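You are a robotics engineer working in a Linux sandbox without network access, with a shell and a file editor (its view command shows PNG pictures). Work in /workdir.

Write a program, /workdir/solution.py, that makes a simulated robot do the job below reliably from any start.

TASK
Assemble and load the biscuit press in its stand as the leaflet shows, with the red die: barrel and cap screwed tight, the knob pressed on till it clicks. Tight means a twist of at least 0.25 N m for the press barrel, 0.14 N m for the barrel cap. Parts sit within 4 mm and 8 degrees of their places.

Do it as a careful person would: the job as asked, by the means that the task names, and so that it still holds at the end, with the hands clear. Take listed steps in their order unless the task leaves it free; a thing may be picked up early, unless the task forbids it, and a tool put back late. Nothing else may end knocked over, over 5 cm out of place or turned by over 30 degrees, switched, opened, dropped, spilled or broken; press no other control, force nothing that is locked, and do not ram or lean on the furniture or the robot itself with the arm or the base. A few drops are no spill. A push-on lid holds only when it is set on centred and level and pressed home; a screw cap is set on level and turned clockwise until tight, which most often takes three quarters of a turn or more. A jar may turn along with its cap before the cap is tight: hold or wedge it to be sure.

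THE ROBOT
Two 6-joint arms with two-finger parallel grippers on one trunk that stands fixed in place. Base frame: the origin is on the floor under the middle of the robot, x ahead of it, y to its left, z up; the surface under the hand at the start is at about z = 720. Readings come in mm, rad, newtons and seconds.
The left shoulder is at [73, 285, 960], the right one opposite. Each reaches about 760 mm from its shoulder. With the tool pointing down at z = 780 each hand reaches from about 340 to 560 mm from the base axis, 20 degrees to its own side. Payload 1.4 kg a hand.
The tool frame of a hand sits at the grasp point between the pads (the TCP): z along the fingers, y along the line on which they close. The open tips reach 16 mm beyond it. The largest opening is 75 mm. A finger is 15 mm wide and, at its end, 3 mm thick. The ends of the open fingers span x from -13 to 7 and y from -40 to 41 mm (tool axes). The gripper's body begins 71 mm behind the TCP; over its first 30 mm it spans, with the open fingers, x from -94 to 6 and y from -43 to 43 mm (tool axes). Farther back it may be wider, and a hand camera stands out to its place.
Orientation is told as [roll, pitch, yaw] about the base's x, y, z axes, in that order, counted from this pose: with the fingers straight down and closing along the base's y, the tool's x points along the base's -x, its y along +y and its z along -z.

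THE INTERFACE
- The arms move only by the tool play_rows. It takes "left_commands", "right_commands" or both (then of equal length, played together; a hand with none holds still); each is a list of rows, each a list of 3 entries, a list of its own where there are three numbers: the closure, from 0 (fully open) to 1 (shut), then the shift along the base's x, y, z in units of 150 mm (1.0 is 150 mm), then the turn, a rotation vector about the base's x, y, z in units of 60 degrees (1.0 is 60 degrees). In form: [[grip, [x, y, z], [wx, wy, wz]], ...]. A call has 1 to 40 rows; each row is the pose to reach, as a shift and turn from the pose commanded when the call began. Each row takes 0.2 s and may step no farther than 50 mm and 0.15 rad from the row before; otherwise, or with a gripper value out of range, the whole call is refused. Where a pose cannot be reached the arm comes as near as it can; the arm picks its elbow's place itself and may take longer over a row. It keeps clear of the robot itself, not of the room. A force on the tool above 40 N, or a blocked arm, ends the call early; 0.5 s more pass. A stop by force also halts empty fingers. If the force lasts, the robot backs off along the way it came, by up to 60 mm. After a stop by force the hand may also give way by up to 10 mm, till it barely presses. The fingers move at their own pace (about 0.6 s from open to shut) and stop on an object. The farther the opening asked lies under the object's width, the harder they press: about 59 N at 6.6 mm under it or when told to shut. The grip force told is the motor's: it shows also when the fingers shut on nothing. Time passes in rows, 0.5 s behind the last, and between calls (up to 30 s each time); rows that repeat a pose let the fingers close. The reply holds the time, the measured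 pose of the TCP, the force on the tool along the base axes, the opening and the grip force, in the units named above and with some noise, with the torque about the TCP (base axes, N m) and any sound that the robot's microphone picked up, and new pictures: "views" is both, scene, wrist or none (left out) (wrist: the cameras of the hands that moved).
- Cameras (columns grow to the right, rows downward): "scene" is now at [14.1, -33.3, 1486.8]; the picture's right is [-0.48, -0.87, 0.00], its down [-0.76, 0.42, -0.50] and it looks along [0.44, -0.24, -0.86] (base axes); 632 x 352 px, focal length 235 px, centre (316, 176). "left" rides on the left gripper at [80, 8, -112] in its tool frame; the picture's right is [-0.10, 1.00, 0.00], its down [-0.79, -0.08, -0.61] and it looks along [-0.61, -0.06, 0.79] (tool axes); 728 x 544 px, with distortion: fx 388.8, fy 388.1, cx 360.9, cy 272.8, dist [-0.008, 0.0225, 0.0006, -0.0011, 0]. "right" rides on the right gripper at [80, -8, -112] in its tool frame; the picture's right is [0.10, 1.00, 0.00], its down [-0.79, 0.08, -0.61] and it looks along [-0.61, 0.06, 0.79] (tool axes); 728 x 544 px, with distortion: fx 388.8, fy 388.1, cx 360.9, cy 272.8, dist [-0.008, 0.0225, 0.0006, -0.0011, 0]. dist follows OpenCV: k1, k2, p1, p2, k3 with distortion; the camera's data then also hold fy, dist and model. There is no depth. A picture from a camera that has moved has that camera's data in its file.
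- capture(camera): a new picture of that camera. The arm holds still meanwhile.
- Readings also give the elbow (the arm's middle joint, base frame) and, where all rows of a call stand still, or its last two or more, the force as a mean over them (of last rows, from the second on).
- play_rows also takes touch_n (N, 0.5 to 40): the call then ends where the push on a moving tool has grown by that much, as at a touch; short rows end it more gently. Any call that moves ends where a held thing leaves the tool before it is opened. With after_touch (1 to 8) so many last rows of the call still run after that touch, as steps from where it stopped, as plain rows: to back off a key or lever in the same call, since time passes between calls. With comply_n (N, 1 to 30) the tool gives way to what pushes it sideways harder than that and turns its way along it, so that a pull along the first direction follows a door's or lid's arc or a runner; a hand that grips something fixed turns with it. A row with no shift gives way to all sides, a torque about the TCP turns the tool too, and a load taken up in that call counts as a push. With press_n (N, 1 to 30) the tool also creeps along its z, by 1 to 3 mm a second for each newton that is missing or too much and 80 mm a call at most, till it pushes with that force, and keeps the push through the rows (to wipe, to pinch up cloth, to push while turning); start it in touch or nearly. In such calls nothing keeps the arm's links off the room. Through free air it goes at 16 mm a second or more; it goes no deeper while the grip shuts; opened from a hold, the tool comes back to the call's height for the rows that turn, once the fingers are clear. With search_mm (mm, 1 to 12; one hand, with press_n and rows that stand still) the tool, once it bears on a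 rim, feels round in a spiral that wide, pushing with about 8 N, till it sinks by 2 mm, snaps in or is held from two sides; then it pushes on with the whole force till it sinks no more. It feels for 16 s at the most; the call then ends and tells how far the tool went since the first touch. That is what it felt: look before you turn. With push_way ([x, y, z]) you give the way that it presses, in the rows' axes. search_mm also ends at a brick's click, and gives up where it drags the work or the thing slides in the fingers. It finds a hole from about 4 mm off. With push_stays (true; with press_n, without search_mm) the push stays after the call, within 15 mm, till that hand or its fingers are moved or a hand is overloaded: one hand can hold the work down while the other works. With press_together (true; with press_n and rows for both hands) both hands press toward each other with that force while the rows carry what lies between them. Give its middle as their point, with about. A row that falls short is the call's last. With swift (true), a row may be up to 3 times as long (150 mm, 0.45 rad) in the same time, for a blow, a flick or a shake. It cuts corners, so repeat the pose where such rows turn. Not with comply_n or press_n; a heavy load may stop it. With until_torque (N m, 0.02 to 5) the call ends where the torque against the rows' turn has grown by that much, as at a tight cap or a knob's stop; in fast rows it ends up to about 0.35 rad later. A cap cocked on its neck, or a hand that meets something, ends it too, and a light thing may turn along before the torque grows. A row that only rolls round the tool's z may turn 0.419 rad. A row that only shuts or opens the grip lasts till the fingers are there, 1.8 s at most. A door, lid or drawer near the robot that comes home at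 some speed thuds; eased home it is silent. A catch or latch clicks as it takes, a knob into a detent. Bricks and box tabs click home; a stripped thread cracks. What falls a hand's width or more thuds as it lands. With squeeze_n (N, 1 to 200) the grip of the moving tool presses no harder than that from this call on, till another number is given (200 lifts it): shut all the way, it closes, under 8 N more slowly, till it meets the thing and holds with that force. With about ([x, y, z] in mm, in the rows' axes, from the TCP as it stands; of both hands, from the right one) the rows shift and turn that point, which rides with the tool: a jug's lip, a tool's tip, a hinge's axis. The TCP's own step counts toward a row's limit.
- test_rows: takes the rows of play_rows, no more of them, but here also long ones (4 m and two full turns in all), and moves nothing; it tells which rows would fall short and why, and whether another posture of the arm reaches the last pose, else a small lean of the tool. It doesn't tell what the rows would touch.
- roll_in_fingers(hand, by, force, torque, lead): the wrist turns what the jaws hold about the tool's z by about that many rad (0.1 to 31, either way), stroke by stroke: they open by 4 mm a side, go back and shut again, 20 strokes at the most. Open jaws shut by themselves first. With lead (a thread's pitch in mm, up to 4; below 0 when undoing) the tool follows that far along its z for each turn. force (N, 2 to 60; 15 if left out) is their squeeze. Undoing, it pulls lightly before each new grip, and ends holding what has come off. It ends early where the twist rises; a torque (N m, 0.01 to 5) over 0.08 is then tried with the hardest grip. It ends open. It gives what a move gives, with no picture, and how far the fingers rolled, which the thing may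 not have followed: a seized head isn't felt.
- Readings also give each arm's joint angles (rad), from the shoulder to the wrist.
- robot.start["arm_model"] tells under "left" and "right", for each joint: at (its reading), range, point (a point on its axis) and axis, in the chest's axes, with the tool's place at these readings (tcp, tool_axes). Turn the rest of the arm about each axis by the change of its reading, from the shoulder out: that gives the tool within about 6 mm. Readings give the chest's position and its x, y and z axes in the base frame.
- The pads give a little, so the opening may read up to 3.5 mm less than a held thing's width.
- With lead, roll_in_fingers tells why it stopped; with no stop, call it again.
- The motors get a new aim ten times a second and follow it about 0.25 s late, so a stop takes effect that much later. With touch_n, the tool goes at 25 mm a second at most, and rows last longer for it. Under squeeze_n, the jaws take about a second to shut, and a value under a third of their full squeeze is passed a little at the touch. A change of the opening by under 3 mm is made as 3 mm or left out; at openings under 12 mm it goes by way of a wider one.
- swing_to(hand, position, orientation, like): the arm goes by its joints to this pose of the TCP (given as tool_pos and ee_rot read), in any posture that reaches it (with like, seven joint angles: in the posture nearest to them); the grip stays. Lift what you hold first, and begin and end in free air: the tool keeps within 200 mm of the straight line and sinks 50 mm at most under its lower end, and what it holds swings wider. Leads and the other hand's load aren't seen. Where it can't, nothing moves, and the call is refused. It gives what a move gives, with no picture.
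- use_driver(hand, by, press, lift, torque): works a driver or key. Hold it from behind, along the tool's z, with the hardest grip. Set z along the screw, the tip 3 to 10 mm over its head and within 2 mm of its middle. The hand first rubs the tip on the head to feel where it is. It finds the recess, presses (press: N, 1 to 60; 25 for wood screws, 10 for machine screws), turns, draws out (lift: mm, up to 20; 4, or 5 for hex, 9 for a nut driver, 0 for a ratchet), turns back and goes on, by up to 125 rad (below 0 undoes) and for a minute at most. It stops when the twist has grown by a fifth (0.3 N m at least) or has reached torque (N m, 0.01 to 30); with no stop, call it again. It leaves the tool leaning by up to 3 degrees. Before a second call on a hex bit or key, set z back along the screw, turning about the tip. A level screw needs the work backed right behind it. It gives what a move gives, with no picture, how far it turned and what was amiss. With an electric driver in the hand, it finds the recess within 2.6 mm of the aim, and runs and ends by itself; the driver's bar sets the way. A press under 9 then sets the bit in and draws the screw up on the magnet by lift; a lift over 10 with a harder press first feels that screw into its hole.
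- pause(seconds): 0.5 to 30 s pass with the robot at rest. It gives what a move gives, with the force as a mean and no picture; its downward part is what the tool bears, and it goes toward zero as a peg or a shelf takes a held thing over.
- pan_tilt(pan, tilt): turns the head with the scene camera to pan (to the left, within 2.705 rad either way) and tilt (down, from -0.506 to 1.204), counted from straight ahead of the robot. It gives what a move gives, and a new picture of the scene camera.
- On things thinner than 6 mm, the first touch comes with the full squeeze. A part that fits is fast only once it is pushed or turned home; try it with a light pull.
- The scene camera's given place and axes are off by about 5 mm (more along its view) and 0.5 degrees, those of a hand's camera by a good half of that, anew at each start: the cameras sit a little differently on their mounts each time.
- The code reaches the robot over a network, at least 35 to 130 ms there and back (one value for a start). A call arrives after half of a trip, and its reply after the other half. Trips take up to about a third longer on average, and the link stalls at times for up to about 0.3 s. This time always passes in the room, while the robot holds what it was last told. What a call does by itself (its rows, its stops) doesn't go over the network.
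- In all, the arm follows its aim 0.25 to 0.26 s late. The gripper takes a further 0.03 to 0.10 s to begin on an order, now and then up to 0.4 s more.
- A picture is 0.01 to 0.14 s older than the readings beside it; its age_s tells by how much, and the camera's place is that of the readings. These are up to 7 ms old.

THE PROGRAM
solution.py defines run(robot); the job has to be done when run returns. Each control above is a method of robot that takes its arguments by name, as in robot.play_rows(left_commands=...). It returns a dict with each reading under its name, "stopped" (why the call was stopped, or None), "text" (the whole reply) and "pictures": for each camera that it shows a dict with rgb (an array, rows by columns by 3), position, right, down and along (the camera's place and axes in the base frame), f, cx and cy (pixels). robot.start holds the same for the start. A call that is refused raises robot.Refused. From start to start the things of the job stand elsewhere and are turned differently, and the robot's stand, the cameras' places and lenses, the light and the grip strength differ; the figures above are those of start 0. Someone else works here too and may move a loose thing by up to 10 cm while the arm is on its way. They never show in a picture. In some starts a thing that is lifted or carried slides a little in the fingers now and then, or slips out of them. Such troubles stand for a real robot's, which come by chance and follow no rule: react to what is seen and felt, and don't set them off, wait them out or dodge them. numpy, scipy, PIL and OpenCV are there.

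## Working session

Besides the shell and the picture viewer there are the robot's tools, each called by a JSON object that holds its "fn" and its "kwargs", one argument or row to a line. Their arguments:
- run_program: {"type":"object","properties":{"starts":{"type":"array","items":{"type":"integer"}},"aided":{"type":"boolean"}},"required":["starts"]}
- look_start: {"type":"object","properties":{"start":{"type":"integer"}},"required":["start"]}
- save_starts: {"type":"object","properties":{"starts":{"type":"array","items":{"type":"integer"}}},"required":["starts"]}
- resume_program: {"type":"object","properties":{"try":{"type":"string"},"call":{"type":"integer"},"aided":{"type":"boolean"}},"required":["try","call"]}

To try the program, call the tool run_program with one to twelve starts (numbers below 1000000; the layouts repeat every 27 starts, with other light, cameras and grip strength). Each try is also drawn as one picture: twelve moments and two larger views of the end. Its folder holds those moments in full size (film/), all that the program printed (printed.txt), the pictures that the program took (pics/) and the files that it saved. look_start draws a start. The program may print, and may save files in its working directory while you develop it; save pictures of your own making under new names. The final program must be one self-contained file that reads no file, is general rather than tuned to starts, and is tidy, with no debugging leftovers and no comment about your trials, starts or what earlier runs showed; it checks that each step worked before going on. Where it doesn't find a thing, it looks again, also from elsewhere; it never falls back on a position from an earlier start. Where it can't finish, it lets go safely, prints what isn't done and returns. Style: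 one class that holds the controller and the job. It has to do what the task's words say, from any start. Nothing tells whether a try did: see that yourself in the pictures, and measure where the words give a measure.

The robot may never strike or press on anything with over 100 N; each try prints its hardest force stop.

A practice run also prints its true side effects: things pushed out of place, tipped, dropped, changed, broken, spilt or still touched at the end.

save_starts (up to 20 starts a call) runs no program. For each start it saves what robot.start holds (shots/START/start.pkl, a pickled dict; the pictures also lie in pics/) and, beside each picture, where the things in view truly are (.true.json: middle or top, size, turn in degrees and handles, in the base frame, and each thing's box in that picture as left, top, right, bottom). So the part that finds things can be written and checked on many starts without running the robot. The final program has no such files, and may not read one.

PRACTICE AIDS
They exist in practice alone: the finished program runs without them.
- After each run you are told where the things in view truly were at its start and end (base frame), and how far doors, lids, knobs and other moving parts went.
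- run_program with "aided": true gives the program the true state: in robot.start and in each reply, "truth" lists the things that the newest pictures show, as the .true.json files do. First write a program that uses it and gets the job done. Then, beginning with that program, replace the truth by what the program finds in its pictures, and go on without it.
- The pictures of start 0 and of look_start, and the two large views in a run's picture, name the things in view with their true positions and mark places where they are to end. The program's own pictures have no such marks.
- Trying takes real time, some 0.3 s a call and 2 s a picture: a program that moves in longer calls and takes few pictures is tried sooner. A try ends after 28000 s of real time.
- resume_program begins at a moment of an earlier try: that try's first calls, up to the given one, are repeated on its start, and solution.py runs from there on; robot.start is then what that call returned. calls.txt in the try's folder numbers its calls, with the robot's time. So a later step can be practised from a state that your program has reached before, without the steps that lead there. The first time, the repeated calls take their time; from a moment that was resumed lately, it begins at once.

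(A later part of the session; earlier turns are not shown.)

```bash
cd /workdir/dev/src && cat 5_*.py 6_*.py 7_*.py
```

```text
    # ------------------------------------------------------------ finding things

    def find_board(self):
        """Find the board and the stand with the scene camera, turning the head until both show."""
        spots = grid(np.arange(250, 700, 12), np.arange(-400, 400, 12), [BOARD_TOP])
        groups = [(spin(Z, yaw * DEG), spots) for yaw in range(-170, -10, 4)]
        for pan, tilt in ((0, 1.05), (0.3, 0.95), (-0.3, 0.95), (0, 0.8)):
            picture = self.note(self.robot.pan_tilt(pan=pan, tilt=tilt))["pictures"]["scene"]
            view = make_view(picture)
            view.eye = camera_pose(picture)
            cov = spread((10, 10, 6), (0.6, 0.6, 2.5))
            fits = [fit(view, MODELS["board"], inv(view.eye) @ frame, cov)
                    for frame in shortlist(MODELS["board"], [view], [view.free], groups, 1000.0)]
            best = max(filter(None, fits), key=lambda result: result.support, default=None)
            if best is None or best.support < GOOD_SUPPORT:
                continue
            board = view.eye @ best.frame
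            level = pose((*board[:2, 3], BOARD_TOP), Z * np.arctan2(board[1, 0], board[0, 0]))
            self.believe("board", level, spread((8, 8, 0.01), (0.001, 0.001, 1)))
            view.eye, view.doubt = inv(best.frame), best.cov
            if self.find("stand", [view]):
                return
        raise RuntimeError("the board with the stand on it was not found")

    def ground(self, spots, name=None):
        """Height of the table, the board or the stand's base under spots of the board's frame."""
        height = np.where((abs(spots[:, :2]) < BOARD_HALF).all(1), 0.0, TABLE_TOP - BOARD_TOP)
        if name != "stand" and "stand" in self.things():
            local = carry(inv(self.frames["stand"]), np.c_[spots[:, :2], np.zeros(len(spots))])
            height[(abs(local[:, :2]) < (75, 55)).all(1)] = 16
        return height

    def resting_groups(self, name, rests):
        """Candidate poses on the board, beside it and leaning over its edge, as (turn, positions)."""
        shape = MODELS[name]
        spots = grid(np.arange(-430, 420, 5.0), np.arange(-195, 240, 5.0), [0])
        ground = self.ground(spots, name)
        keyed = np.arange(0, 180, 15 if name == "ring" else 8) * DEG if shape.planes else [0]
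        for rest in rests:
            yaws = keyed if rest % 180 == 0 else np.arange(0, 360, 12) * DEG
            for yaw in yaws:
                turn = spin(Z, yaw) @ spin(Y, rest * DEG) @ pose(-shape.centre)
                yield turn, spots + np.outer(ground - carry(turn, shape.skin)[:, 2].min(), Z)
            if rest % 180 or name == "stand":
                continue
            for outward, yaw in product((X, -X, Y, -Y), yaws):
                beyond = spots @ outward - abs(outward[:2]) @ BOARD_HALF
                turn = spin(np.cross(Z, outward), 20 * DEG) @ spin(Z, yaw) @ spin(Y, rest * DEG) @ pose(-shape.centre)
                height = TABLE_TOP - BOARD_TOP - carry(turn, shape.skin)[:, 2].min()
                yield turn, spots[(beyond > -4) & (beyond < 28)] + height * Z

    def resting_doubt(self, name, frame, shift, yaw):
        """Covariance of a thing at rest: free to slide and turn, and to tip unless it stands flat."""
        centre = carry(frame, MODELS[name].centre[None])
        flat = abs(frame[2, 2]) > 0.998 and (abs(centre[0, :2]) < BOARD_HALF - 12).all()
        flat = name == "stand" or flat and abs(carry(frame, MODELS[name].skin)[:, 2].min()) < 1.5
        cov = spread((shift, shift, 0.3), (0.2, 0.2, yaw)) if flat else spread((shift, shift, 3), (7, 7, yaw))
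        local = adjoint(inv(frame) @ pose(centre[0]))
        return local @ cov @ local.T

    def verify(self, name, frame, views):
        """Refine a candidate pose over the views, nearest first; gives its support and the pose."""
        others = [(MODELS[other], inv(self.world("board")) @ self.world(other))
                  for other in self.things() if other not in (name, "board") and self.parents[other] not in SIDE]
        views = [view for view in views if in_view(view, (inv(view.eye) @ frame)[:3, 3])]
        cov, support, evidence = self.resting_doubt(name, frame, 4, 6), 0.0, 25.0
        for view in sorted(views, key=lambda view: norm(view.eye[:3, 3] - frame[:3, 3]))[:5]:
            back, local = inv(view.eye), adjoint(inv(frame))
            doubt = cov + 2 * local @ view.doubt @ local.T + spread(0.5, 0.5)
            result = fit(view, MODELS[name], back @ frame, doubt, [(shape, back @ at) for shape, at in others])
            if result:
                weight = result.count * (300 / norm(result.frame[:3, 3])) ** 2
                support += weight * result.support * ramp(result.surprise, 60, 15)
                evidence += weight
            if result and result.support > GOOD_SUPPORT:
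                gain = solve(doubt, cov).T
                frame = frame @ nudge(gain @ twist(inv(back @ frame) @ result.frame))
                cov = cov - gain @ (doubt - result.cov) @ gain.T
        centre = carry(frame, MODELS[name].centre[None])
        clash = any(distance(shape, carry(inv(at), centre))[0] < (0 if shape is MODELS["stand"] else 12)
                    for shape, at in others)
        return (0.0 if clash else support / evidence), frame

    def find(self, name, views, rests=None):
        """Search these views for a loose thing, and take it into the filter if it is there."""
        masks = [view.free.copy() for view in views]
        for (view, free), other in product(zip(views, masks), self.things()):
            if other not in (name, "board", "stand") and self.parents[other] not in SIDE:
                frame = inv(self.world("board") @ view.eye) @ self.world(other)
                cover(view, free, carry(frame, MODELS[other].skin))
        groups = self.resting_groups(name, rests or MODELS[name].rests[:1])
        checked = [self.verify(name, frame, views) for frame in shortlist(MODELS[name], views, masks, groups)]
        support, frame = max(checked, key=lambda pair: pair[0], default=(0.0, None))
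        if support > FOUND_SUPPORT:
            self.believe(name, frame, self.resting_doubt(name, frame, 5, 5), "board")
        return support > FOUND_SUPPORT

    def look(self, hand, fingers=False):
        reply = self.send(hand, self.command[hand][None], views="wrist")
        return self.study(hand, reply["pictures"][hand], fingers)

    def look_at(self, hand, target, reach=330, roll=0.0, fingers=False):
        """Look at a point from about this far off, with the hand rolled about this much."""
        swings, tilts, rolls, reaches = grid(np.array([-30, 0, 30]) * DEG, np.arange(0, 61, 10) * DEG,
                                             roll + np.array([-40, 0, 40]) * DEG, reach * np.r_[0.8, 1, 1.3, 1.7]).T
        bearing = np.arctan2(*(target - shoulder(hand))[1::-1])
        tools = (pose(target) @ spin(Z, bearing + swings) @ spin(Y, -tilts) @ spin(Z, rolls) @ FINGERS_DOWN
                 @ pose(-self.frames[hand, "camera"][:3, 3] - np.outer(reaches, SIGHT_LINE)))
        cost = (self.strain(hand, tools, self.opening[hand], 35) + abs(swings) + abs(tilts - 10 * DEG)
                + abs(rolls - roll) + 2 * abs(np.log(reaches / reach)))
        if not np.isfinite(cost.min()):
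            return None
        self.travel(hand, tools[cost.argmin()])
        return self.look(hand, fingers)

    def sweep(self, hand, roll=0.0, across=-50.0):
        """Views of the half of the board on this hand's side."""
        self.park(other_hand(hand))
        spots = carry(self.world("board"), grid(-SIDE[hand] * np.r_[50, 190, 330], [across], [0]))
        return [view for spot in spots if (view := self.look_at(hand, spot, 360, roll))]

    def survey(self):
        """Calibrate both hands on the stand and find all the parts."""
        for hand in SIDE:
            self.park(hand)
        self.find_board()
        views = []
        for hand in SIDE:
            self.park(other_hand(hand))
            for roll in (0.6, -0.6):
                views.append(self.look_at(hand, self.world("stand")[:3, 3], 300, roll, fingers=True))
            views += self.sweep(hand)
        self.views = [view for view in views if view]
        for name in MODELS:
            if name not in self.frames:
                self.find(name, self.views, MODELS[name].rests[:2] if name in ("barrel", "dough") else None)

    # ------------------------------------------------------------ moving

    def clearance(self, hand, joints, width, ignore=()):
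        """For each posture: the least gap between the hand, its load and its forearm, and anything else."""
        _, frames, tools = self.true_arm(hand, joints)
        balls, load = hand_balls(width), self.held(hand)
        if load and load not in ignore:
            skin = carry(self.frames[load], MODELS[load].skin)
            balls = np.vstack([balls, np.c_[skin, np.zeros(len(skin))]])
        points = np.concatenate([carry(tools, balls[:, :3]), forearm(frames)], 1)
        radii = np.r_[balls[:, 3], np.full(points.shape[1] - len(balls), 40)]
        gaps = (points[..., 2] - radii).min(1) - TABLE_TOP + FLOOR_BONUS
        _, frames, tool = self.true_arm(other_hand(hand), self.joints[other_hand(hand)])
        far = np.vstack([forearm(frames), carry(tool, np.array([(0, 0, -25), (-44, 0, -100), (60, 0, -115)]))])
        gaps = np.minimum(gaps, norm(points[:, ::4, None] - far, axis=-1).min((1, 2)) - 100)
        solids = [(MODELS[name], self.world(name), FLOOR_BONUS if name == "board" else self.slack)
                  for name in self.things() if name not in ignore and self.parents[name] not in SIDE]
        if "board" in self.frames:
            solids.append((SURROUNDINGS, self.world("board"), FLOOR_BONUS + self.slack))
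        for shape, frame, bonus in solids:
            near = norm(tools[:, :3, 3] - frame[:3, 3], axis=1) < shape.size + 330
            local = carry(inv(frame), points[near])
            gaps[near] = np.minimum(gaps[near], (distance(shape, local) - radii).min(1) + bonus)
        near = points[..., 0].min(1) < 250
        read = carry(forward(hand, joints[near]), balls[:, :3])
        own = np.minimum(distance(TRUNK, read), distance(ARM_FOOT, read - shoulder(hand)))
        gaps[near] = np.minimum(gaps[near], (own - balls[:, 3]).min(1))
        return gaps

    def strain(self, hand, tools, width, wanted, ignore=()):
        """Cost of tool poses: it grows near joint limits and obstacles, and is infinite beyond them."""
        flat = tools.reshape(-1, 4, 4)
        cost = np.full(len(flat), np.inf)
        tried = np.flatnonzero(joint_room(backward(hand, flat)) > -0.15)
        if len(tried):
            joints = self.aim(hand, flat[tried])
            room = joint_room(joints)
            gaps = self.clearance(hand, joints, width, ignore)
            soft = ramp(room, 0.25, 0.03) + 2 * ramp(gaps, wanted, wanted / 4) + ramp(joints[:, 2], 0.9, 0.35)
            cost[tried] = np.where((room > 0.03) & (gaps > wanted / 4), soft, np.inf)
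        return cost.reshape(tools.shape[:-2])

    def send(self, hand, tools, **options):
        """Play commanded poses as rows. Falling short, or a stop that is no twist, raises InterruptedError."""
        closure = float(np.clip(1 - self.opening[hand] / 75, 0, 1))
        tools = in_steps(self.command[hand], tools)
        for first in range(0, len(tools), 40):
            start, chunk = self.command[hand], tools[first:first + 40]
            shifts = (chunk[:, :3, 3] - start[:3, 3]) / 150
            turns = twist(chunk @ inv(start))[:, 3:] / (60 * DEG)
            rows = [[closure, shift, turn] for shift, turn in zip(shifts.tolist(), turns.tolist())]
            reply = self.note(self.robot.play_rows(**{hand + "_commands": rows}, **options))
            self.command[hand] = chunk[-1]
            trouble = reply["stopped"] or next((key for key in reply if "out of reach" in key), None)
            if trouble:
                self.command[hand] = self.reading(hand)
                self.adrift.add(hand)
                if "until_torque" not in options or "torque" not in trouble:
                    raise InterruptedError(trouble)
                break
        return reply

    def follow(self, hand, route, pace=1.0):
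        """Move through postures, easing in and out."""
        dense = between(route, 30)
        steps = twist(inv(forward(hand, dense[:-1])) @ forward(hand, dense[1:]))
        lengths = np.maximum(norm(steps[:, :3], axis=1) / 42, norm(steps[:, 3:], axis=1) / 0.135) / pace
        clock = np.r_[0, np.cumsum(lengths)]
        phase = np.linspace(0, 1, int(1.5 * clock[-1]) + 3)[1:]
        times = clock[-1] * phase**2 * (3 - 2 * phase)
        self.send(hand, forward(hand, np.stack([np.interp(times, clock, column) for column in dense.T], -1)))

    def raised(self, hand, joints, lift):
        """A posture that holds the tool higher, leaning it outward as far as the reach requires."""
        tool = forward(hand, joints)
        sideways = np.cross(spin(Z, joints[0])[:3, 0], Z)
        tools = pose(tool[:3, 3] + lift * Z) @ spin(sideways, np.arange(0, 41, 5) * DEG) @ pose(-tool[:3, 3]) @ tool
        options = backward(hand, tools)
        fine = joint_room(options) > min(0.02, joint_room(joints) - 0.001)
        return options[fine.argmax()] if fine.any() else joints

    def lift(self, hand, height):
        start = backward(hand, self.command[hand])
        self.follow(hand, np.array([start, self.raised(hand, start, height)]), 0.4)

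    def travel(self, hand, goal):
        """Go to a tool pose by the lowest route that stays clear of everything."""
        start, end = backward(hand, self.command[hand]), self.aim(hand, goal)
        rise = forward(hand, end)[2, 3] - self.command[hand][2, 3]
        width = max(self.reply[hand + "_gripper_width"], self.opening[hand])
        routes = []
        for lift, level in product((0, 15, 35, 60, 100, 150, 210), (0, 1)):
            route = np.array([start, self.raised(hand, start, lift + level * max(rise, 0)),
                              self.raised(hand, end, lift + level * max(-rise, 0)), end])
            path = between(route, 6, 30, 6)
            gaps, spots = self.clearance(hand, path, width), forward(hand, path)[:, :3, 3]
            allowed = [gaps[i] - 2 + 0.15 * norm(spots - spots[i], axis=1) for i in (0, -1)]
            routes.append(((np.minimum(np.minimum(*allowed), 25) - gaps).max(), route))
            if routes[-1][0] <= 0:
                break
        self.follow(hand, min(routes, key=lambda pair: pair[0])[1], 0.7 if self.held(hand) else 1.0)
        if hand in self.adrift:
            self.pin(hand)

    def pin(self, hand):
        """In free air, give the hand's pose outright, so that the commanded pose is known exactly."""
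        tool = self.command[hand]
        angles = Rotation.from_matrix((tool @ FINGERS_DOWN)[:3, :3]).as_euler("xyz")
        try:
            self.note(self.robot.swing_to(hand=hand, position=tool[:3, 3].tolist(), orientation=angles.tolist(),
                                          like=self.reply[hand + "_joint angles"]))
            self.adrift.discard(hand)
        except self.robot.Refused:
            pass

    def steer(self, hand, tools, **options):
        """Move the real tool from the first of these poses through the rest, leading each joint by its friction."""
        joints = self.aim(hand, tools)
        lead = JOINT_FRICTION * np.clip(np.diff(joints, axis=0) / (0.12 * DEG), -1, 1)
        return self.send(hand, forward(hand, joints[1:] + lead + self.droop[hand]), **options)

    def glide(self, hand, goal, step=8.0, **options):
        """Move the tool straight to a pose."""
        start = self.world(hand)
        move = twist(inv(start) @ goal)
        count = int(max(norm(move[:3]) / step, norm(move[3:]) / 0.08)) + 1
        self.steer(hand, start @ nudge(np.outer(np.arange(count + 1) / count, move)), **options)

    def settle(self, hand, goal, point, tolerance, tries=4):
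        """Bring a point of the tool to rest where the goal pose has it, shaking off the joints' friction."""
        joints = self.aim(hand, goal)
        for _ in range(tries):
            self.send(hand, forward(hand, joints + self.droop[hand] + np.outer(SHAKE_FADE, SHAKE)))
            self.play[hand] *= 0.5
            self.droop[hand] = np.clip(self.droop[hand] + 0.6 * (joints - self.joints[hand]), -1.3 * DEG, 1.3 * DEG)
            miss = (carry(self.world(hand), point[None]) - carry(goal, point[None]))[0]
            if norm(miss * (1, 1, 0.4)) < tolerance:
                return

    def bear(self, hand, goal, force=0.0, torque=0.0):
        """Hold a pose while pushing straight down (N) and twisting clockwise (N m) at the pads."""
        joints = self.aim(hand, goal)
        torques = jacobian(hand, joints, carry(forward(hand, joints), PAD[None])[0]) @ np.r_[-force * Z, -torque * Z]
        route = [backward(hand, self.command[hand]), joints + self.droop[hand] + torques * (JOINT_GIVE + JOINT_FLEX)]
        return self.send(hand, forward(hand, between(route, 4)[[1, 2, 3, 4, 4]]))

    def grip(self, hand, opening, **options):
        self.opening[hand] = opening
        return self.send(hand, self.command[hand][None], **options)[hand + "_gripper_width"]

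    def park(self, hand):
        goal = pose((275, 370 * SIDE[hand], 1005), Z * 0.3 * SIDE[hand]) @ FINGERS_DOWN
        if norm(self.world(hand)[:3, 3] - goal[:3, 3]) > 40:
            self.travel(hand, goal)

    # ------------------------------------------------------------ planning

    def seat(self, name, height):
        """An upright pose on the axis of a part's base, at this height over the base's foot."""
        frame = self.world("stand")
        frame[:3, 3] = carry(self.world(JOB[name].base), height * Z[None])[0]
        return frame

    def pick_costs(self, hand, name, frame, ignore=()):
        """Cost of each grasp of a part at this pose, and of its approach."""
        tools, opening = frame @ grasps(name), open_width(name)
        steep = lean(tools @ FINGERS_DOWN) < 80 * DEG
        cost = np.full(steep.shape, np.inf)
        cost[steep] = self.strain(hand, tools[steep], opening, 16, ignore)
        fine = np.isfinite(cost)
        cost[fine] += 0.5 * self.strain(hand, tools[fine] @ slide(Z, -BACK_OFF), opening, 16, ignore)
        return cost + 1.5 * lean(tools @ FINGERS_DOWN)

    def seat_costs(self, hand, name, holds):
        """Cost of fitting a part with these tool poses in its frame."""
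        part = JOB[name]
        cost = sum(self.strain(hand, self.seat(name, height) @ holds, open_width(name), 16, [name]) / 2
                   for height in (part.release + 8, part.entries[0] + HOVER))
        heading = np.arctan2(*(self.seat(name, 0)[:3, 3] - shoulder(hand))[1::-1])
        return cost + 0.3 * ((self.seat(name, 0) @ holds)[..., :3, 0] @ spin(Z, heading)[:3, 0] + 1)

    def finish_costs(self, hand, name):
        """For each grasp: the least cost of fitting the part when it is held so."""
        holds, count = grasps(name), len(TOP_TILTS)
        cost = np.full(holds.shape[:2], np.inf)
        cost[:count] = self.seat_costs(hand, name, holds[:count]) + 1.5 * abs(TOP_TILTS - 0.15)[:, None]
        if name == "ring":
            return np.minimum(cost, np.roll(cost, len(GRASP_TURNS) // 2, 1))
        return np.broadcast_to(cost.min(1, keepdims=True), cost.shape)

    def free_spots(self, name):
        """Places of the board, in its frame, where a part can be put down between the others."""
        spots = grid(np.arange(-300, 301, 30.0), np.arange(-90, 91, 30.0), [10])
        points = carry(self.world("board"), spots)
        gaps = np.min([distance(MODELS[other], carry(inv(self.world(other)), points))
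                       for other in self.things() if other not in (name, "board")], 0)
        order = np.argsort(norm(points[:, :2] - (370, 0.5 * self.world("stand")[1, 3]), axis=1) - 2 * gaps.clip(0, 80))
        spots, chosen = spots[order][gaps[order] > MODELS[name].size * 0.6 + 22] * (1, 1, 0), []
        while len(spots) and len(chosen) < 14:
            chosen.append(spots[0])
            spots = spots[norm(spots - spots[0], axis=1) > 50]
        return chosen

    def rest_poses(self, name):
        """World poses at which a part can be put down: upright, then on its side if it is not upright now."""
        shape, spots = MODELS[name], self.free_spots(name)
        yaws = (0, 60, 120) if name == "ring" else (0,)
        poses = [pose(spot, Z * yaw * DEG) for spot, yaw in product(spots, yaws)]
        for spot, yaw in product(spots[:5], range(0, 360, 45)) if self.world(name)[2, 2] < 0.5 else ():
            turn = spin(Z, yaw * DEG) @ spin(Y, shape.side * DEG) @ pose(-shape.centre)
            poses.append(pose(spot - carry(turn, shape.skin)[:, 2].min() * Z) @ turn)
        return [self.world("board") @ frame for frame in poses]

    def routes(self, name, finish):
        """Ways to go on with a part in hand, as (place to put it down or None, costs per hand and grasp)."""
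        ways = [(None, finish)]
        yield ways[0]
        for spot in self.rest_poses(name):
            there = {hand: self.pick_costs(hand, name, spot, [name]) for hand in SIDE}
            upright = spot[2, 2] > 0.9
            onward = min((there[hand] + costs[hand]).min() for hand in SIDE for _, costs in ways[:1 if upright else None])
            if upright and name != "ring":
                there = {hand: cost.min(1, keepdims=True) for hand, cost in there.items()}
            way = spot, {hand: cost + onward + RELAY_COST for hand, cost in there.items()}
            ways += [way] * int(upright)
            yield way

    def plan(self, name):
        """Choose the hand and the grasp, and a place to put the part down if no grasp serves at once."""
        frames = [self.world(name)] + [self.world(name) @ pose(2 * MODELS[name].centre, np.pi * X)] * (name in REVERSIBLE)
        if name != "ring":
            frames = [frame @ spin(Z, np.arctan2(frame[2, 1], frame[2, 0])) for frame in frames]
        best = Record(cost=np.inf)
        for self.slack in (0.0, 4.0, 9.0):
            finish = {hand: self.finish_costs(hand, name) for hand in SIDE}
            picks = [(hand, frame, self.pick_costs(hand, name, frame)) for hand, frame in product(SIDE, frames)]
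            floor = min(cost.min() for *_, cost in picks) + min(cost.min() for cost in finish.values()) + RELAY_COST
            for spot, onward in self.routes(name, finish):
                for hand, frame, cost in picks:
                    cost = cost + onward[hand]
                    index = np.unravel_index(cost.argmin(), cost.shape)
                    if cost[index] < best.cost:
                        best = Record(hand=hand, frame=frame, grasp=grasps(name)[index], cost=cost[index], spot=spot)
                if best.cost <= floor:
                    break
            if np.isfinite(best.cost):
                return best
        raise RuntimeError(f"the {name} is out of reach")

    def plan_stroke(self, name):
        """The hand, and its poses in the frame of a screwed part, for the best clockwise stroke."""
        holds = spin(Z, -STROKE_STEP * np.arange(72)) @ grasps(name)[:len(TOP_TILTS), :1]
        options = []
        for hand in SIDE:
            cost = sum(self.strain(hand, self.seat(name, height) @ holds, open_width(name), 16, [name]) / 2
                       for height in (JOB[name].seat, JOB[name].rest + 10))
            gain = 4.5 - cost - abs(TOP_TILTS - 0.15)[:, None]
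            totals = np.cumsum([np.roll(gain, -i, 1) for i in range(40)], 0)
            count, row, first = np.unravel_index(totals.argmax(), totals.shape)
            options.append((totals.max(), hand, np.roll(holds[row], -first, 0)[:count + 1]))
        _, hand, stroke = max(options, key=lambda option: option[0])
        if len(stroke) < 4:
            raise RuntimeError(f"there is no room to turn the {name}")
        return hand, stroke
```

```bash
cd /workdir/dev && cat src/8_*.py src/9_*.py; cat harness.py; cat build.py ed.py; cat lg.sh
```

```text
    # ------------------------------------------------------------ handling

    def confirm(self, hand, name):
        """Look, and tell whether the thing is seen where it is believed to be, or very near."""
        view = self.look(hand)
        if name in view.seen and not view.seen[name].good:
            self.loosen(name, self.resting_doubt(name, self.frames[name], 5, 6))
            self.measure(view, name)
        return name in view.seen and view.seen[name].good

    def locate(self, name):
        """Find a thing anew: in the last picture, round its last place, then all over the board."""
        last = self.world(name)[:3, 3] if name in self.frames else None
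        self.frames.pop(name, None)
        views = self.views[-1:]
        for step in range(5):
            if self.find(name, views) or self.find(name, views, MODELS[name].rests):
                return
            if step == 0 and last is not None:
                hand = min(SIDE, key=lambda hand: norm(self.world(hand)[:3, 3] - last))
                views = views + [self.look_at(hand, last * (1, 1, 0) + BOARD_TOP * Z, 330, roll) for roll in (0.6, -0.6)]
            else:
                views = views + [view for hand in SIDE for view in self.sweep(hand, (step - 2) * 0.6, 40 * (-1) ** step)]
            views = [view for view in views if view]
        raise RuntimeError(f"the {name} was not found")

    def pick(self, name, plan):
        """Take a part as planned; False if it turned out to be elsewhere or was missed."""
        hand, part = plan.hand, JOB[name]
        grasp = inv(self.world(name)) @ plan.frame @ plan.grasp
        self.park(other_hand(hand))
        self.opening[hand] = open_width(name)
        for back, tolerance in ((BACK_OFF, None), (22, None), (0, 1.2)):
            expected = self.world(name) @ grasp
            if back == BACK_OFF:
                self.travel(hand, expected @ slide(Z, -back))
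            else:
                self.glide(hand, expected @ slide(Z, -back), 12, touch_n=15)
            if tolerance:
                self.settle(hand, expected, PAD, tolerance, 3)
            elif not self.confirm(hand, name):
                self.locate(name)
                return False
            elif norm(twist(inv(expected) @ self.world(name) @ grasp) * (1, 1, 1, 60, 60, 60)) > 14:
                return False
        width = self.grip(hand, 0, squeeze_n=part.squeeze)
        if not part.width - 6 < width < part.width + 3:
            self.let_go(hand, name)
            return False
        self.take(hand, name, inv(self.world(hand)) @ self.world(name) @ grasp @ inv(plan.grasp))
        start = backward(hand, self.command[hand])
        self.follow(hand, np.array([start, self.raised(hand, start, 28)]), 0.4)
        self.look(hand)
        return True

    def take(self, hand, name, frame):
        """Note a part as gripped at this pose in the tool; the pads draw its axis into their midplane."""
        axis = frame[:3, 2] * (1, 0, 1) / norm(frame[::2, 2])
        frame = pose(PAD) @ pose(turn=np.cross(frame[:3, 2], axis)) @ pose(-PAD) @ frame
        frame[1, 3] = 0
        self.believe(name, frame, grip_doubt(frame, 1.5, 2.5), hand)

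    def let_go(self, hand, name, parent="board"):
        """Open the hand and draw it back."""
        if self.held(hand):
            self.attach(name, parent, spread(1.5, 1.5))
        self.droop[hand] = np.zeros(6)
        self.glide(hand, self.world(hand))
        self.grip(hand, open_width(name))
        self.glide(hand, self.world(hand) @ slide(Z, -BACK_OFF * 0.8), 10)

    def set_down(self, hand, name, spot):
        holds = inv(self.frames[name])[None]
        if spot[2, 2] > 0.9 and name != "ring":
            holds = spin(Z, GRASP_TURNS) @ holds
        else:
            holds = spin(Z, np.arange(-4, 5) * 3 * DEG) @ holds
        cost = sum(self.strain(hand, slide(Z, height) @ spot @ holds, open_width(name), 16) for height in (12, 25))
        turn = holds[cost.argmin()] @ self.frames[name]
        for height in (20, 5):
            goal = slide(Z, height) @ spot @ turn @ inv(self.frames[name])
            if height == 20:
                self.travel(hand, goal)
                self.look(hand)
            else:
                self.settle(hand, goal, self.frames[name][:3, 3], 1.5, 3)
        self.glide(hand, slide(Z, -4) @ spot @ turn @ inv(self.frames[name]), 3)
        self.let_go(hand, name)
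        self.confirm(hand, name)

    # ------------------------------------------------------------ the job

    def height(self, name):
        """Height of a part's foot over the foot of its base."""
        return self.world(name)[2, 3] - self.world(JOB[name].base)[2, 3]

    def aligned(self, name, height, turn):
        """The tool pose that holds a part upright over its base."""
        return self.seat(name, height) @ spin(Z, turn) @ inv(self.frames[name])

    def lower(self, hand, name, turn, entry, bottom):
        """Centre a part just over an opening and let it down, lifting it again while it meets the rim."""
        depth, trim = min(5, entry - bottom + 1), np.zeros(3)
        for offset in PECKS:
            self.settle(hand, pose(offset) @ self.aligned(name, entry + 4, turn), self.frames[name][:3, 3], 0.6, 4)
            self.glide(hand, pose(offset + trim) @ self.aligned(name, entry - depth, turn), 2)
            self.trace_pose(name, "pecked")
            if self.height(name) < entry - 0.45 * depth:
                self.glide(hand, self.aligned(name, bottom - 3, turn), 3)
                self.trace_pose(name, "lowered")
                return True
            trim -= 0.6 * ((self.world(name) - self.seat(name, 0))[:3, 3] - offset) * (1, 1, 0)
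            self.glide(hand, self.aligned(name, entry + 4, turn), 3)
            self.loosen(name, grip_doubt(self.frames[name], 0.5, 1))
            self.look(hand)
        return False

    def trace_pose(self, name, tag):
        hand = self.parents[name]
        e = twist(inv(self.seat(name, 0)) @ self.world(name))
        log("   ", tag, name, self.seat(name, 0)[:3, :3] @ e[:3], (self.world(name)[:2, 2]) / DEG, "F", self.reply.get(str(hand) + "_wrist_force"), self.reply.get(str(hand) + "_moment"))

    def insert(self, hand, name):
        part = JOB[name]
        cost = self.seat_costs(hand, name, spin(Z, GRASP_TURNS) @ inv(self.frames[name]))
        if name == "ring":
            cost[np.round(GRASP_TURNS / DEG) % 180 != 0] = np.inf
        turn = GRASP_TURNS[cost.argmin()]
        self.travel(hand, self.aligned(name, part.entry + 25, turn))
        self.loosen(name, grip_doubt(self.frames[name], 1.5, 2.5))
        self.look(hand)
        self.settle(hand, self.aligned(name, part.entry + 7, turn), self.frames[name][:3, 3], 1.0, 2)
        self.look(hand)
        if not self.lower(hand, name, turn, part.entry, part.release):
            raise RuntimeError(f"the {name} would not go in")
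        self.loosen(name, grip_doubt(self.frames[name], 1.5, 2.5))
        self.look(hand)
        self.trace_pose(name, "seen")
        if name in TIGHT:
            self.screw(hand, name)
        if name == "knob":
            self.press_home(hand, name)
        self.let_go(hand, name, "stand")
        turn = twist(inv(self.seat(name, 0)) @ self.world(name))[5]
        self.believe(name, inv(self.world("stand")) @ self.seat(name, part.seat) @ spin(Z, turn), spread((1, 1, 3), 1.5), "stand")
        self.loosen("stand", spread((0.5, 0.5, 0), (0, 0, 0.5)))
        self.look(hand)
        self.trace_pose(name, "released")

    def screw(self, hand, name):
        for stroke in range(7):
            axis = self.seat(name, 0)
            hold = inv(axis) @ self.world(hand)
            angles = np.arange(-30, 31) * 5 * DEG
            fine = np.isfinite(self.strain(hand, axis @ spin(Z, angles) @ hold, open_width(name), 12, [name, *JOB, "stand"]))
            ahead, behind = np.r_[fine[30::-1], False].argmin() - 1, np.r_[fine[30:], False].argmin() - 1
            if stroke:
                self.attach(name, "stand", spread(1, 1))
                self.grip(hand, open_width(name))
                back = min(behind, 24)
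                self.follow(hand, self.aim(hand, axis @ spin(Z, angles[30:31 + back]) @ hold), 0.8)
                self.look(hand)
                self.trace_pose(name, "open")
                axis = self.seat(name, 0)
                hold = spin(Z, back * 5 * DEG) @ hold
                self.settle(hand, axis @ hold, PAD, 1.0, 2)
                self.grip(hand, 0, squeeze_n=25)
                self.take(hand, name, inv(self.world(hand)) @ self.world(name))
                ahead += back
            for i in range(0, min(ahead, 24) - 2, 3):
                tools = slide(Z, -4) @ axis @ spin(Z, -(i + np.arange(1, 7) / 2) * 5 * DEG) @ hold
                reply = self.send(hand, forward(hand, self.aim(hand, tools)), until_torque=0.45)
                self.trace_pose(name, "turn %d %d" % (stroke, i * 5 + 15))
                if reply["stopped"]:
                    return

    def press_home(self, hand, name):
        for force in (10, 18, 28):
            self.send(hand, np.array([self.command[hand]] * 10), press_n=force, push_way=[0, 0, -1])
            self.trace_pose(name, "pressed")

    def assemble(self, name):
        for _ in range(8):
            if name not in self.frames:
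                self.locate(name)
            plan = self.plan(name)
            if not self.pick(name, plan):
                continue
            if plan.spot is not None:
                self.set_down(plan.hand, name, plan.spot)
                continue
            self.insert(plan.hand, name)
            return
        raise RuntimeError(f"the {name} could not be fitted")

    def run(self):
        self.survey()
        for name in JOB:
            self.assemble(name)
        for hand in SIDE:
            self.park(hand)


def run(robot):
    BiscuitPress(robot).run()
# ======================= dev harness =======================
import pickle, time, copy, traceback, os
np.set_printoptions(precision=2, suppress=True, linewidth=220)
LOGF = open('out.txt', 'w', buffering=1)
def log(*a): print(*a, file=LOGF)
class Tap:
    def __init__(s, r): s.r = r; s.start = r.start; s.Refused = r.Refused; s.calls = [('start', {}, r.start)]; s.n = 0
    def __getattr__(s, name):
        def f(**k):
            t = time.time(); r = getattr(s.r, name)(**k); s.n += 1; s.calls.append((name, k, r))
            o = {a: b for a, b in k.items() if not a.endswith('_commands') and a != 'views'}
            h = next((a[:-9] for a in k if a.endswith('_commands')), None)
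            if h and (o or r.get('stopped')):
                extra = [l for l in r['text'].split('\n') if not l.startswith(('t:', 'left_', 'right_', 'chest', 'head pan', 'left joints', 'right joints', 'truth', 'views', 'picture'))]
                log('   #%d' % s.n, h, len(k[h + '_commands']), o, 'F', r[h + '_wrist_force'], 'M', r[h + '_moment'], 'w', r[h + '_gripper_width'], r[h + '_finger_force'], '|', ' '.join(extra)[:400])
            else:
                for l in r.get('text', '').split('\n'):
                    if 'sound' in l or 'heard' in l: log('   #%d' % s.n, l[:200])
            return r
        return f
def state(b): return copy.deepcopy({k: v for k, v in b.__dict__.items() if k not in ('robot', 'views', 'reply')})
SNAPS = []
def brief(a):
    if isinstance(a, np.ndarray): return '%s<%.0f' % (a[:3, 3].round(1), lean(a) / DEG) if a.shape == (4, 4) else str(a.round(1)) if a.size < 7 else 'arr'
    if isinstance(a, (list, tuple)): return '(' + ','.join(brief(x) for x in a[:4]) + ')' if not (a and isinstance(a[0], Record)) else '%d views' % len(a)
    if isinstance(a, Record): return 'R{' + ' '.join('%s=%s' % (k, brief(v)) for k, v in a.__dict__.items() if k in ('hand', 'cost', 'tilt', 'spot', 'support')) + '}'
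    return '%.2f' % a if isinstance(a, float) else str(a)
def trace(name, result=False):
    f = getattr(BiscuitPress, name, None)
    if f is None: return
    def g(b, *a, **k):
        if not result: log('#%d t%.0f %s' % (b.robot.n, b.reply['t'], name), *map(brief, a)); SNAPS.append((name, b.robot.n, a, state(b))) if name in CHECKPOINTS else None
        t = time.time(); r = f(b, *a, **k)
        if result: log('#%d t%.0f %s' % (b.robot.n, b.reply['t'], name), *map(brief, a), '->', brief(r), '%.1fs' % (time.time() - t))
        return r
    setattr(BiscuitPress, name, g)
CHECKPOINTS = ('assemble', 'pick', 'insert', 'screw', 'press_home', 'survey')
_study = BiscuitPress.study
def study(b, hand, picture, fingers=False):
    pre = state(b); SNAPS.append(('study', b.robot.n, (hand, fingers), pre))
    v = _study(b, hand, picture, fingers); SNAPS.append(('studied', b.robot.n, (hand, v.eye), state(b)))
    log('   #%d look %s' % (b.robot.n, hand), ' '.join('%s%s:%.2f/%.0f' % ('' if x.good else '!', k.replace(' die', ''), x.support, x.surprise) for k, x in v.seen.items()))
    return v
BiscuitPress.study = study
for n_ in 'survey assemble pick insert screw press_home set_down recover let_go'.split(): trace(n_)
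for n_ in 'find plan seated lower'.split(): trace(n_, True)
def finish(b):
    for n in b.things(): log('end', n, b.parents[n], brief(b.world(n) @ pose(MODELS[n].centre)), brief(b.frames[n]))
    calls = [(n, k, {**r, 'pictures': {c: {a: x for a, x in p.items() if a != 'rgb'} for c, p in (r.get('pictures') or {}).items()}}) for n, k, r in b.robot.calls]
    pickle.dump((calls, SNAPS), open('log.pkl', 'wb'))
def body(b): b.run()
def run(robot):
    b = BiscuitPress(Tap(robot))
    try: body(b)
    except Exception: log(traceback.format_exc()); print(traceback.format_exc()[-600:])
    finally: finish(b)
import glob,sys
src=''.join(open(f).read() for f in sorted(glob.glob('/workdir/dev/src/[0-9]*.py')))
open('/workdir/dev/main.py','w').write(src)
if len(sys.argv)>1:
    if sys.argv[1]!='final': src+='\n\n'+open('/workdir/dev/harness.py').read()+'\n'+''.join(open('/workdir/dev/'+a+'.py').read() for a in sys.argv[1:] if a!='dev')
    open('/workdir/solution.py','w').write(src)
"ed(file, old, new) and defn(file, source of a def replacing the one of the same name)"
import re,glob
def path(n): return glob.glob('/workdir/dev/src/%s*.py'%n)[0]
def ed(n,old,new,count=1):
    p=path(n);s=open(p).read();assert s.count(old)>=1,('missing',old);assert count!=1 or s.count(old)==1,('many',old);open(p,'w').write(s.replace(old,new))
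def span(s,name,ind):
    m=re.search(r'^%sdef %s\('%(ind,name),s,re.M)
    if not m: return None
    e=re.search(r'\n\n+(?= {0,%d}\S)|\n*\Z'%len(ind),s[m.start():]);return m.start(),m.start()+e.start()
def defn(src,after=None):
    src=src.strip('\n');ind,name=re.match(r'( *)def (\w+)',src).groups()
    for p in sorted(glob.glob('/workdir/dev/src/*.py')):
        s=open(p).read();sp=span(s,name,ind)
        if sp: open(p,'w').write(s[:sp[0]]+src+s[sp[1]:]);return
    for p in sorted(glob.glob('/workdir/dev/src/*.py')):
        s=open(p).read();sp=after and span(s,after,ind)
        if sp: open(p,'w').write(s[:sp[1]]+('\n\n' if ind else '\n\n\n')+src+s[sp[1]:]);return
    raise KeyError(name)
def rm(name,ind='    '):
    for p in sorted(glob.glob('/workdir/dev/src/*.py')):
        s=open(p).read();sp=span(s,name,ind)
        if sp: open(p,'w').write(s[:sp[0]].rstrip('\n')+s[sp[1]:]);return
    raise KeyError(name)
#!/bin/bash
# lg.sh run start [from-pattern] [to-pattern]
f=$(ls -d /workdir/runs/$(printf %03d $1)_start$2/out.txt | tail -1)
awk -v a="${3:-assemble ring}" -v b="${4:-^end }" '$0~a{f=1} f&&$0~b{exit} f' $f | grep -v '^  File\|^    [a-z].*[(=]\|^ *[~^]' | grep -v "${X:-touch_n.*| $\|settle}" | sed -E 's/ (green|yellow|board):[0-9.]+\/[0-9]+//g; s/; the commanded pose is now the measured one//; s/stopped in row/STOP row/' | cut -c1-${W:-260}
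```

```bash
cd /workdir/dev && cat t_plan.py; cat rl.py; cat t_rel.py; cat truths.py | head -30; cat t_find.py
```

```text
from rl import *
def world(s):
    st=pickle.load(open(f'/workdir/shots/{s}/start.pkl','rb'));b=BiscuitPress(Record(start=st));T=truth(s)
    B=T['white prep board'];Bp=pose([*B['centre'][:2],730],Z*B['yaw']*DEG);b.believe('board',Bp,spread(1,1))
    for n in list(MODELS)[1:]:
        if TN[n] not in T: continue
        t=T[TN[n]];c=carry(inv(Bp),np.array([t['centre']]))[0];R=spin(Z,(t['yaw']-B['yaw'])*DEG)
        if t['tilt']>60: R=R@spin(Y,-t['tilt']*DEG)
        elif t['tilt']:
            o=np.array([np.sign(c[0]),0,0]) if abs(c[0])>355 and abs(c[1])<138 else np.array([0,np.sign(c[1]),0]);R=spin(np.cross(Z,o),t['tilt']*DEG)@R
        f=pose(c)@R@pose(-MODELS[n].centre)
        if not t['tilt']: f[2,3]=0
        b.believe(n,f,spread(1,1),'board')
    for h in SIDE: b.joints[h]=backward(h,pose((275,370*SIDE[h],1005),Z*0.3*SIDE[h])@FINGERS_DOWN)
    return b
if __name__=='__main__':
  for s in eval(sys.argv[1]):
    b=world(s);out=[];t=time.time()
    for n in JOB:
        o=n[:2]+':'
        for k in range(4):
            try: p=b.plan(n)
            except RuntimeError: o+=' NONE';break
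            o+=' %s%.0f/%.1f'%(p.hand[0],(lambda g:np.arctan2(-g[2,0],-g[2,2])/DEG)(p.grasp),p.cost)
            if b.slack: o+='s%d'%b.slack
            if p.spot is None: break
            o+='>%s'%('U' if p.spot[2,2]>.9 else 'L');b.frames[n]=inv(b.world('board'))@p.spot
        b.slack=0;b.believe(n,inv(b.world('stand'))@b.seat(n,JOB[n].seat),spread(1,1),'stand')
        if n in TIGHT: h,st=b.plan_stroke(n);o+=' [%s%.0f:%d]'%(h[0],lean(st[0]@FINGERS_DOWN)/DEG,5*len(st)-5)
        out.append(o);b.believe(n,inv(b.world('stand'))@b.seat(n,JOB[n].seat),spread(1,1),'stand')
    print(s,'%.0fs'%(time.time()-t),' | '.join(out),flush=True)
"load harness logs"
import sys,pickle,glob,time,copy;sys.path.insert(0,'/workdir/dev')
from main import *
from PIL import Image
from truths import truth
from sheet import sheet
np.set_printoptions(precision=1,suppress=True,linewidth=220)
TN={'stand':'press stand','ring':'winged nose ring','die':'flower die','green die':'clover die','yellow die':'ring die','barrel':'press barrel','dough':'dough log','plunger':'plunger','cap':'barrel cap','knob':'plunger knob','board':'white prep board'}
def dirs(n,s='*'): return sorted(glob.glob(f'/workdir/runs/{int(n):03d}_start{s}'),key=lambda d:int(d.split('start')[-1]))
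class Run:
    def __init__(s,d,start=None):
        if start is not None: d=dirs(d,start)[0]
        s.d=d;s.start=int(d.split('start')[-1].split('_')[0]);s.calls,s.snaps=pickle.load(open(d+'/log.pkl','rb'))
        s.files=sorted(f for f in glob.glob(d+'/pics/*.png') if not f.split('/')[-1].startswith('000'))
        s.pn={};k=0
        for i,c in enumerate(s.calls):
            for cam in (c[2]['pictures'] if i else ()): s.pn[i,cam]=s.files[k];assert s.files[k].endswith(cam+'.png');k+=1
    def pic(s,n,cam): return {**s.calls[n][2]['pictures'][cam],'rgb':np.array(Image.open(s.pn[n,cam]).convert('RGB'))}
    def bot(s,n,kind='study'):
        k,n,a,st=[x for x in s.snaps if x[0]==kind and x[1]==n][0];b=BiscuitPress.__new__(BiscuitPress);b.__dict__.update(copy.deepcopy(st));b.reply=s.calls[n][2];b.views=[];return b,a
    def looks(s): return [(x[1],x[2][0]) for x in s.snaps if x[0]=='study']
    def restudy(s,n):
        b,(h,f)=s.bot(n);v=b.study(h,s.pic(n,h),f);return b,v
def overlay(b,v,rgb,names=None,crop=None):
    im=(255*(rgb/255.)**0.8).astype(np.uint8);eye=b.world('board')@v.eye
    for n in names or b.things():
        p,_=sight(v,MODELS[n],inv(eye)@b.world(n),b.occluders(eye,n));r=v.seen.get(n)
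        for u in project(v,carry(inv(eye)@b.world(n),p))[::1]: cv2.circle(im,tuple((u*16).round().astype(int)),10,(0,220,0) if r is None or r.good else (255,0,255),-1,cv2.LINE_AA,4)
    return np.ascontiguousarray(im[::-1,::-1])
def show(run,ns,cols=2,over=True,scale=1.0):
    ims=[]
    for n in ns:
        b,(h,eye)=run.bot(n,'studied');b0,v=run.restudy(n);v.eye=eye;rgb=run.pic(n,h)['rgb']
        ims.append(overlay(b,v,rgb) if over else np.ascontiguousarray(rgb[::-1,::-1]))
    sheet(ims,cols,'/tmp/s.png',scale,ns)
def terr(b,s,n):
    T=truth(s%27);B=T['white prep board'];Bp=pose([*B['centre'][:2],730],Z*B['yaw']*DEG)
    f=inv(b.world('board'))@b.world(n);sk=carry(f,MODELS[n].skin);c=carry(f,MODELS[n].centre[None])[0]
    return c-carry(inv(Bp),np.array([T[TN[n]]['centre']]))[0],lean(f)/DEG-T[TN[n]]['tilt']
"filter vs truth for held part relative to the stand, at each look; and per call"
from rl import *
np.set_printoptions(precision=1,suppress=True,linewidth=220)
def tr(r,n):
    t={x['name']:x for x in r.calls[n][2].get('truth',[])};return {k:t[v] for k,v in TN.items() if v in t}
if __name__=='__main__':
  for d in dirs(sys.argv[1]):
    r=Run(d)
    for n,h in r.looks():
        b,_=r.bot(n,'studied');p=b.held(h);T=tr(r,n)
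        if p and p in T and 'stand' in T:
            e=carry(b.world(p),MODELS[p].centre[None])[0]-b.world('stand')[:3,3];t=np.array(T[p]['centre'])-[*T['stand']['centre'][:2],730]
            if norm(t[:2])<15: print(r.start,n,p,'est',e,'true',t,'err',e-t,'tilt %.1f %d'%(lean(b.world(p))/DEG,T[p]['tilt']),'dyaw %.1f %.0f'%(((twist(inv(b.world('stand'))@b.world(p))[5]/DEG+90)%180-90),(T[p]['yaw']-T['stand']['yaw']+90)%180-90))
import json,glob,pickle,sys
NAMES=['press stand','winged nose ring','flower die','clover die','ring die','press barrel','dough log','plunger','barrel cap','plunger knob','white prep board']
def truth(s):
    d={}
    for c in ['scene','left','right']:
        for t in json.load(open(f'/workdir/shots/{s}/pics/000_{c}.true.json'))['things']:
            d[t['name']]=t
    return d
if __name__=='__main__':
  oth=set()
  for s in range(30):
    d=truth(s)
    st=pickle.load(open(f'/workdir/shots/{s}/start.pkl','rb'))
    print('START',s,st['left_tool_pos'],st['right_tool_pos'],st['head pan, tilt'])
    for n in sorted(d):
        t=d[n]
        if n not in NAMES: oth.add(n); continue
        print('   %-12s'%n[:12],*[int(x) for x in t['centre']],'y',int(t['yaw']),'t',t['tilt'],end=';')
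    print()
  print(oth)
  for n in NAMES:
    print(n,set(tuple(truth(s)[n]['size']) for s in range(30) if n in truth(s)))
from rl import *
for d in [d for n in sys.argv[1].split(',') for d in dirs(n)]:
    if len(sys.argv)>2 and d.split('start')[-1] not in sys.argv[2].split(','): continue
    r=Run(d);L=r.looks()[:10];b,_=r.bot(L[0][0]);b.views=[];prev=L[0][0]
    for n,h in L:
        for i in range(prev,n+1): b.note(r.calls[i][2])
        prev=n;b.study(h,r.pic(n,h),r.bot(n)[1][1])
    out=[];t=time.time();V=BiscuitPress.verify
    for name in MODELS:
        if name in b.frames: continue
        sc=[];b.verify=lambda *a:(sc.append(V(b,*a)),sc[-1])[1]
        ok=b.find(name,b.views,MODELS[name].rests[:2] if name in('barrel','dough') else None)
        sc.sort(key=lambda x:-x[0]);c=lambda f:carry(f,MODELS[name].centre[None])[0]
        second=next((x[0] for x in sc if norm(c(x[1])-c(sc[0][1]))>8 or x[1][:3,2]@sc[0][1][:3,2]<0),0)
        e=terr(b,r.start,name) if ok else None
        out.append('%s %.2f/%.2f'%(name.replace(' die',''),sc[0][0] if sc else 0,second)+(' MISSING' if not ok else ' BAD %s %.0f'%e if norm(e[0])>5 or abs(e[1])>6 else ''))
    print(r.start,'%.0fs'%(time.time()-t),' | '.join(out),flush=True)
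```

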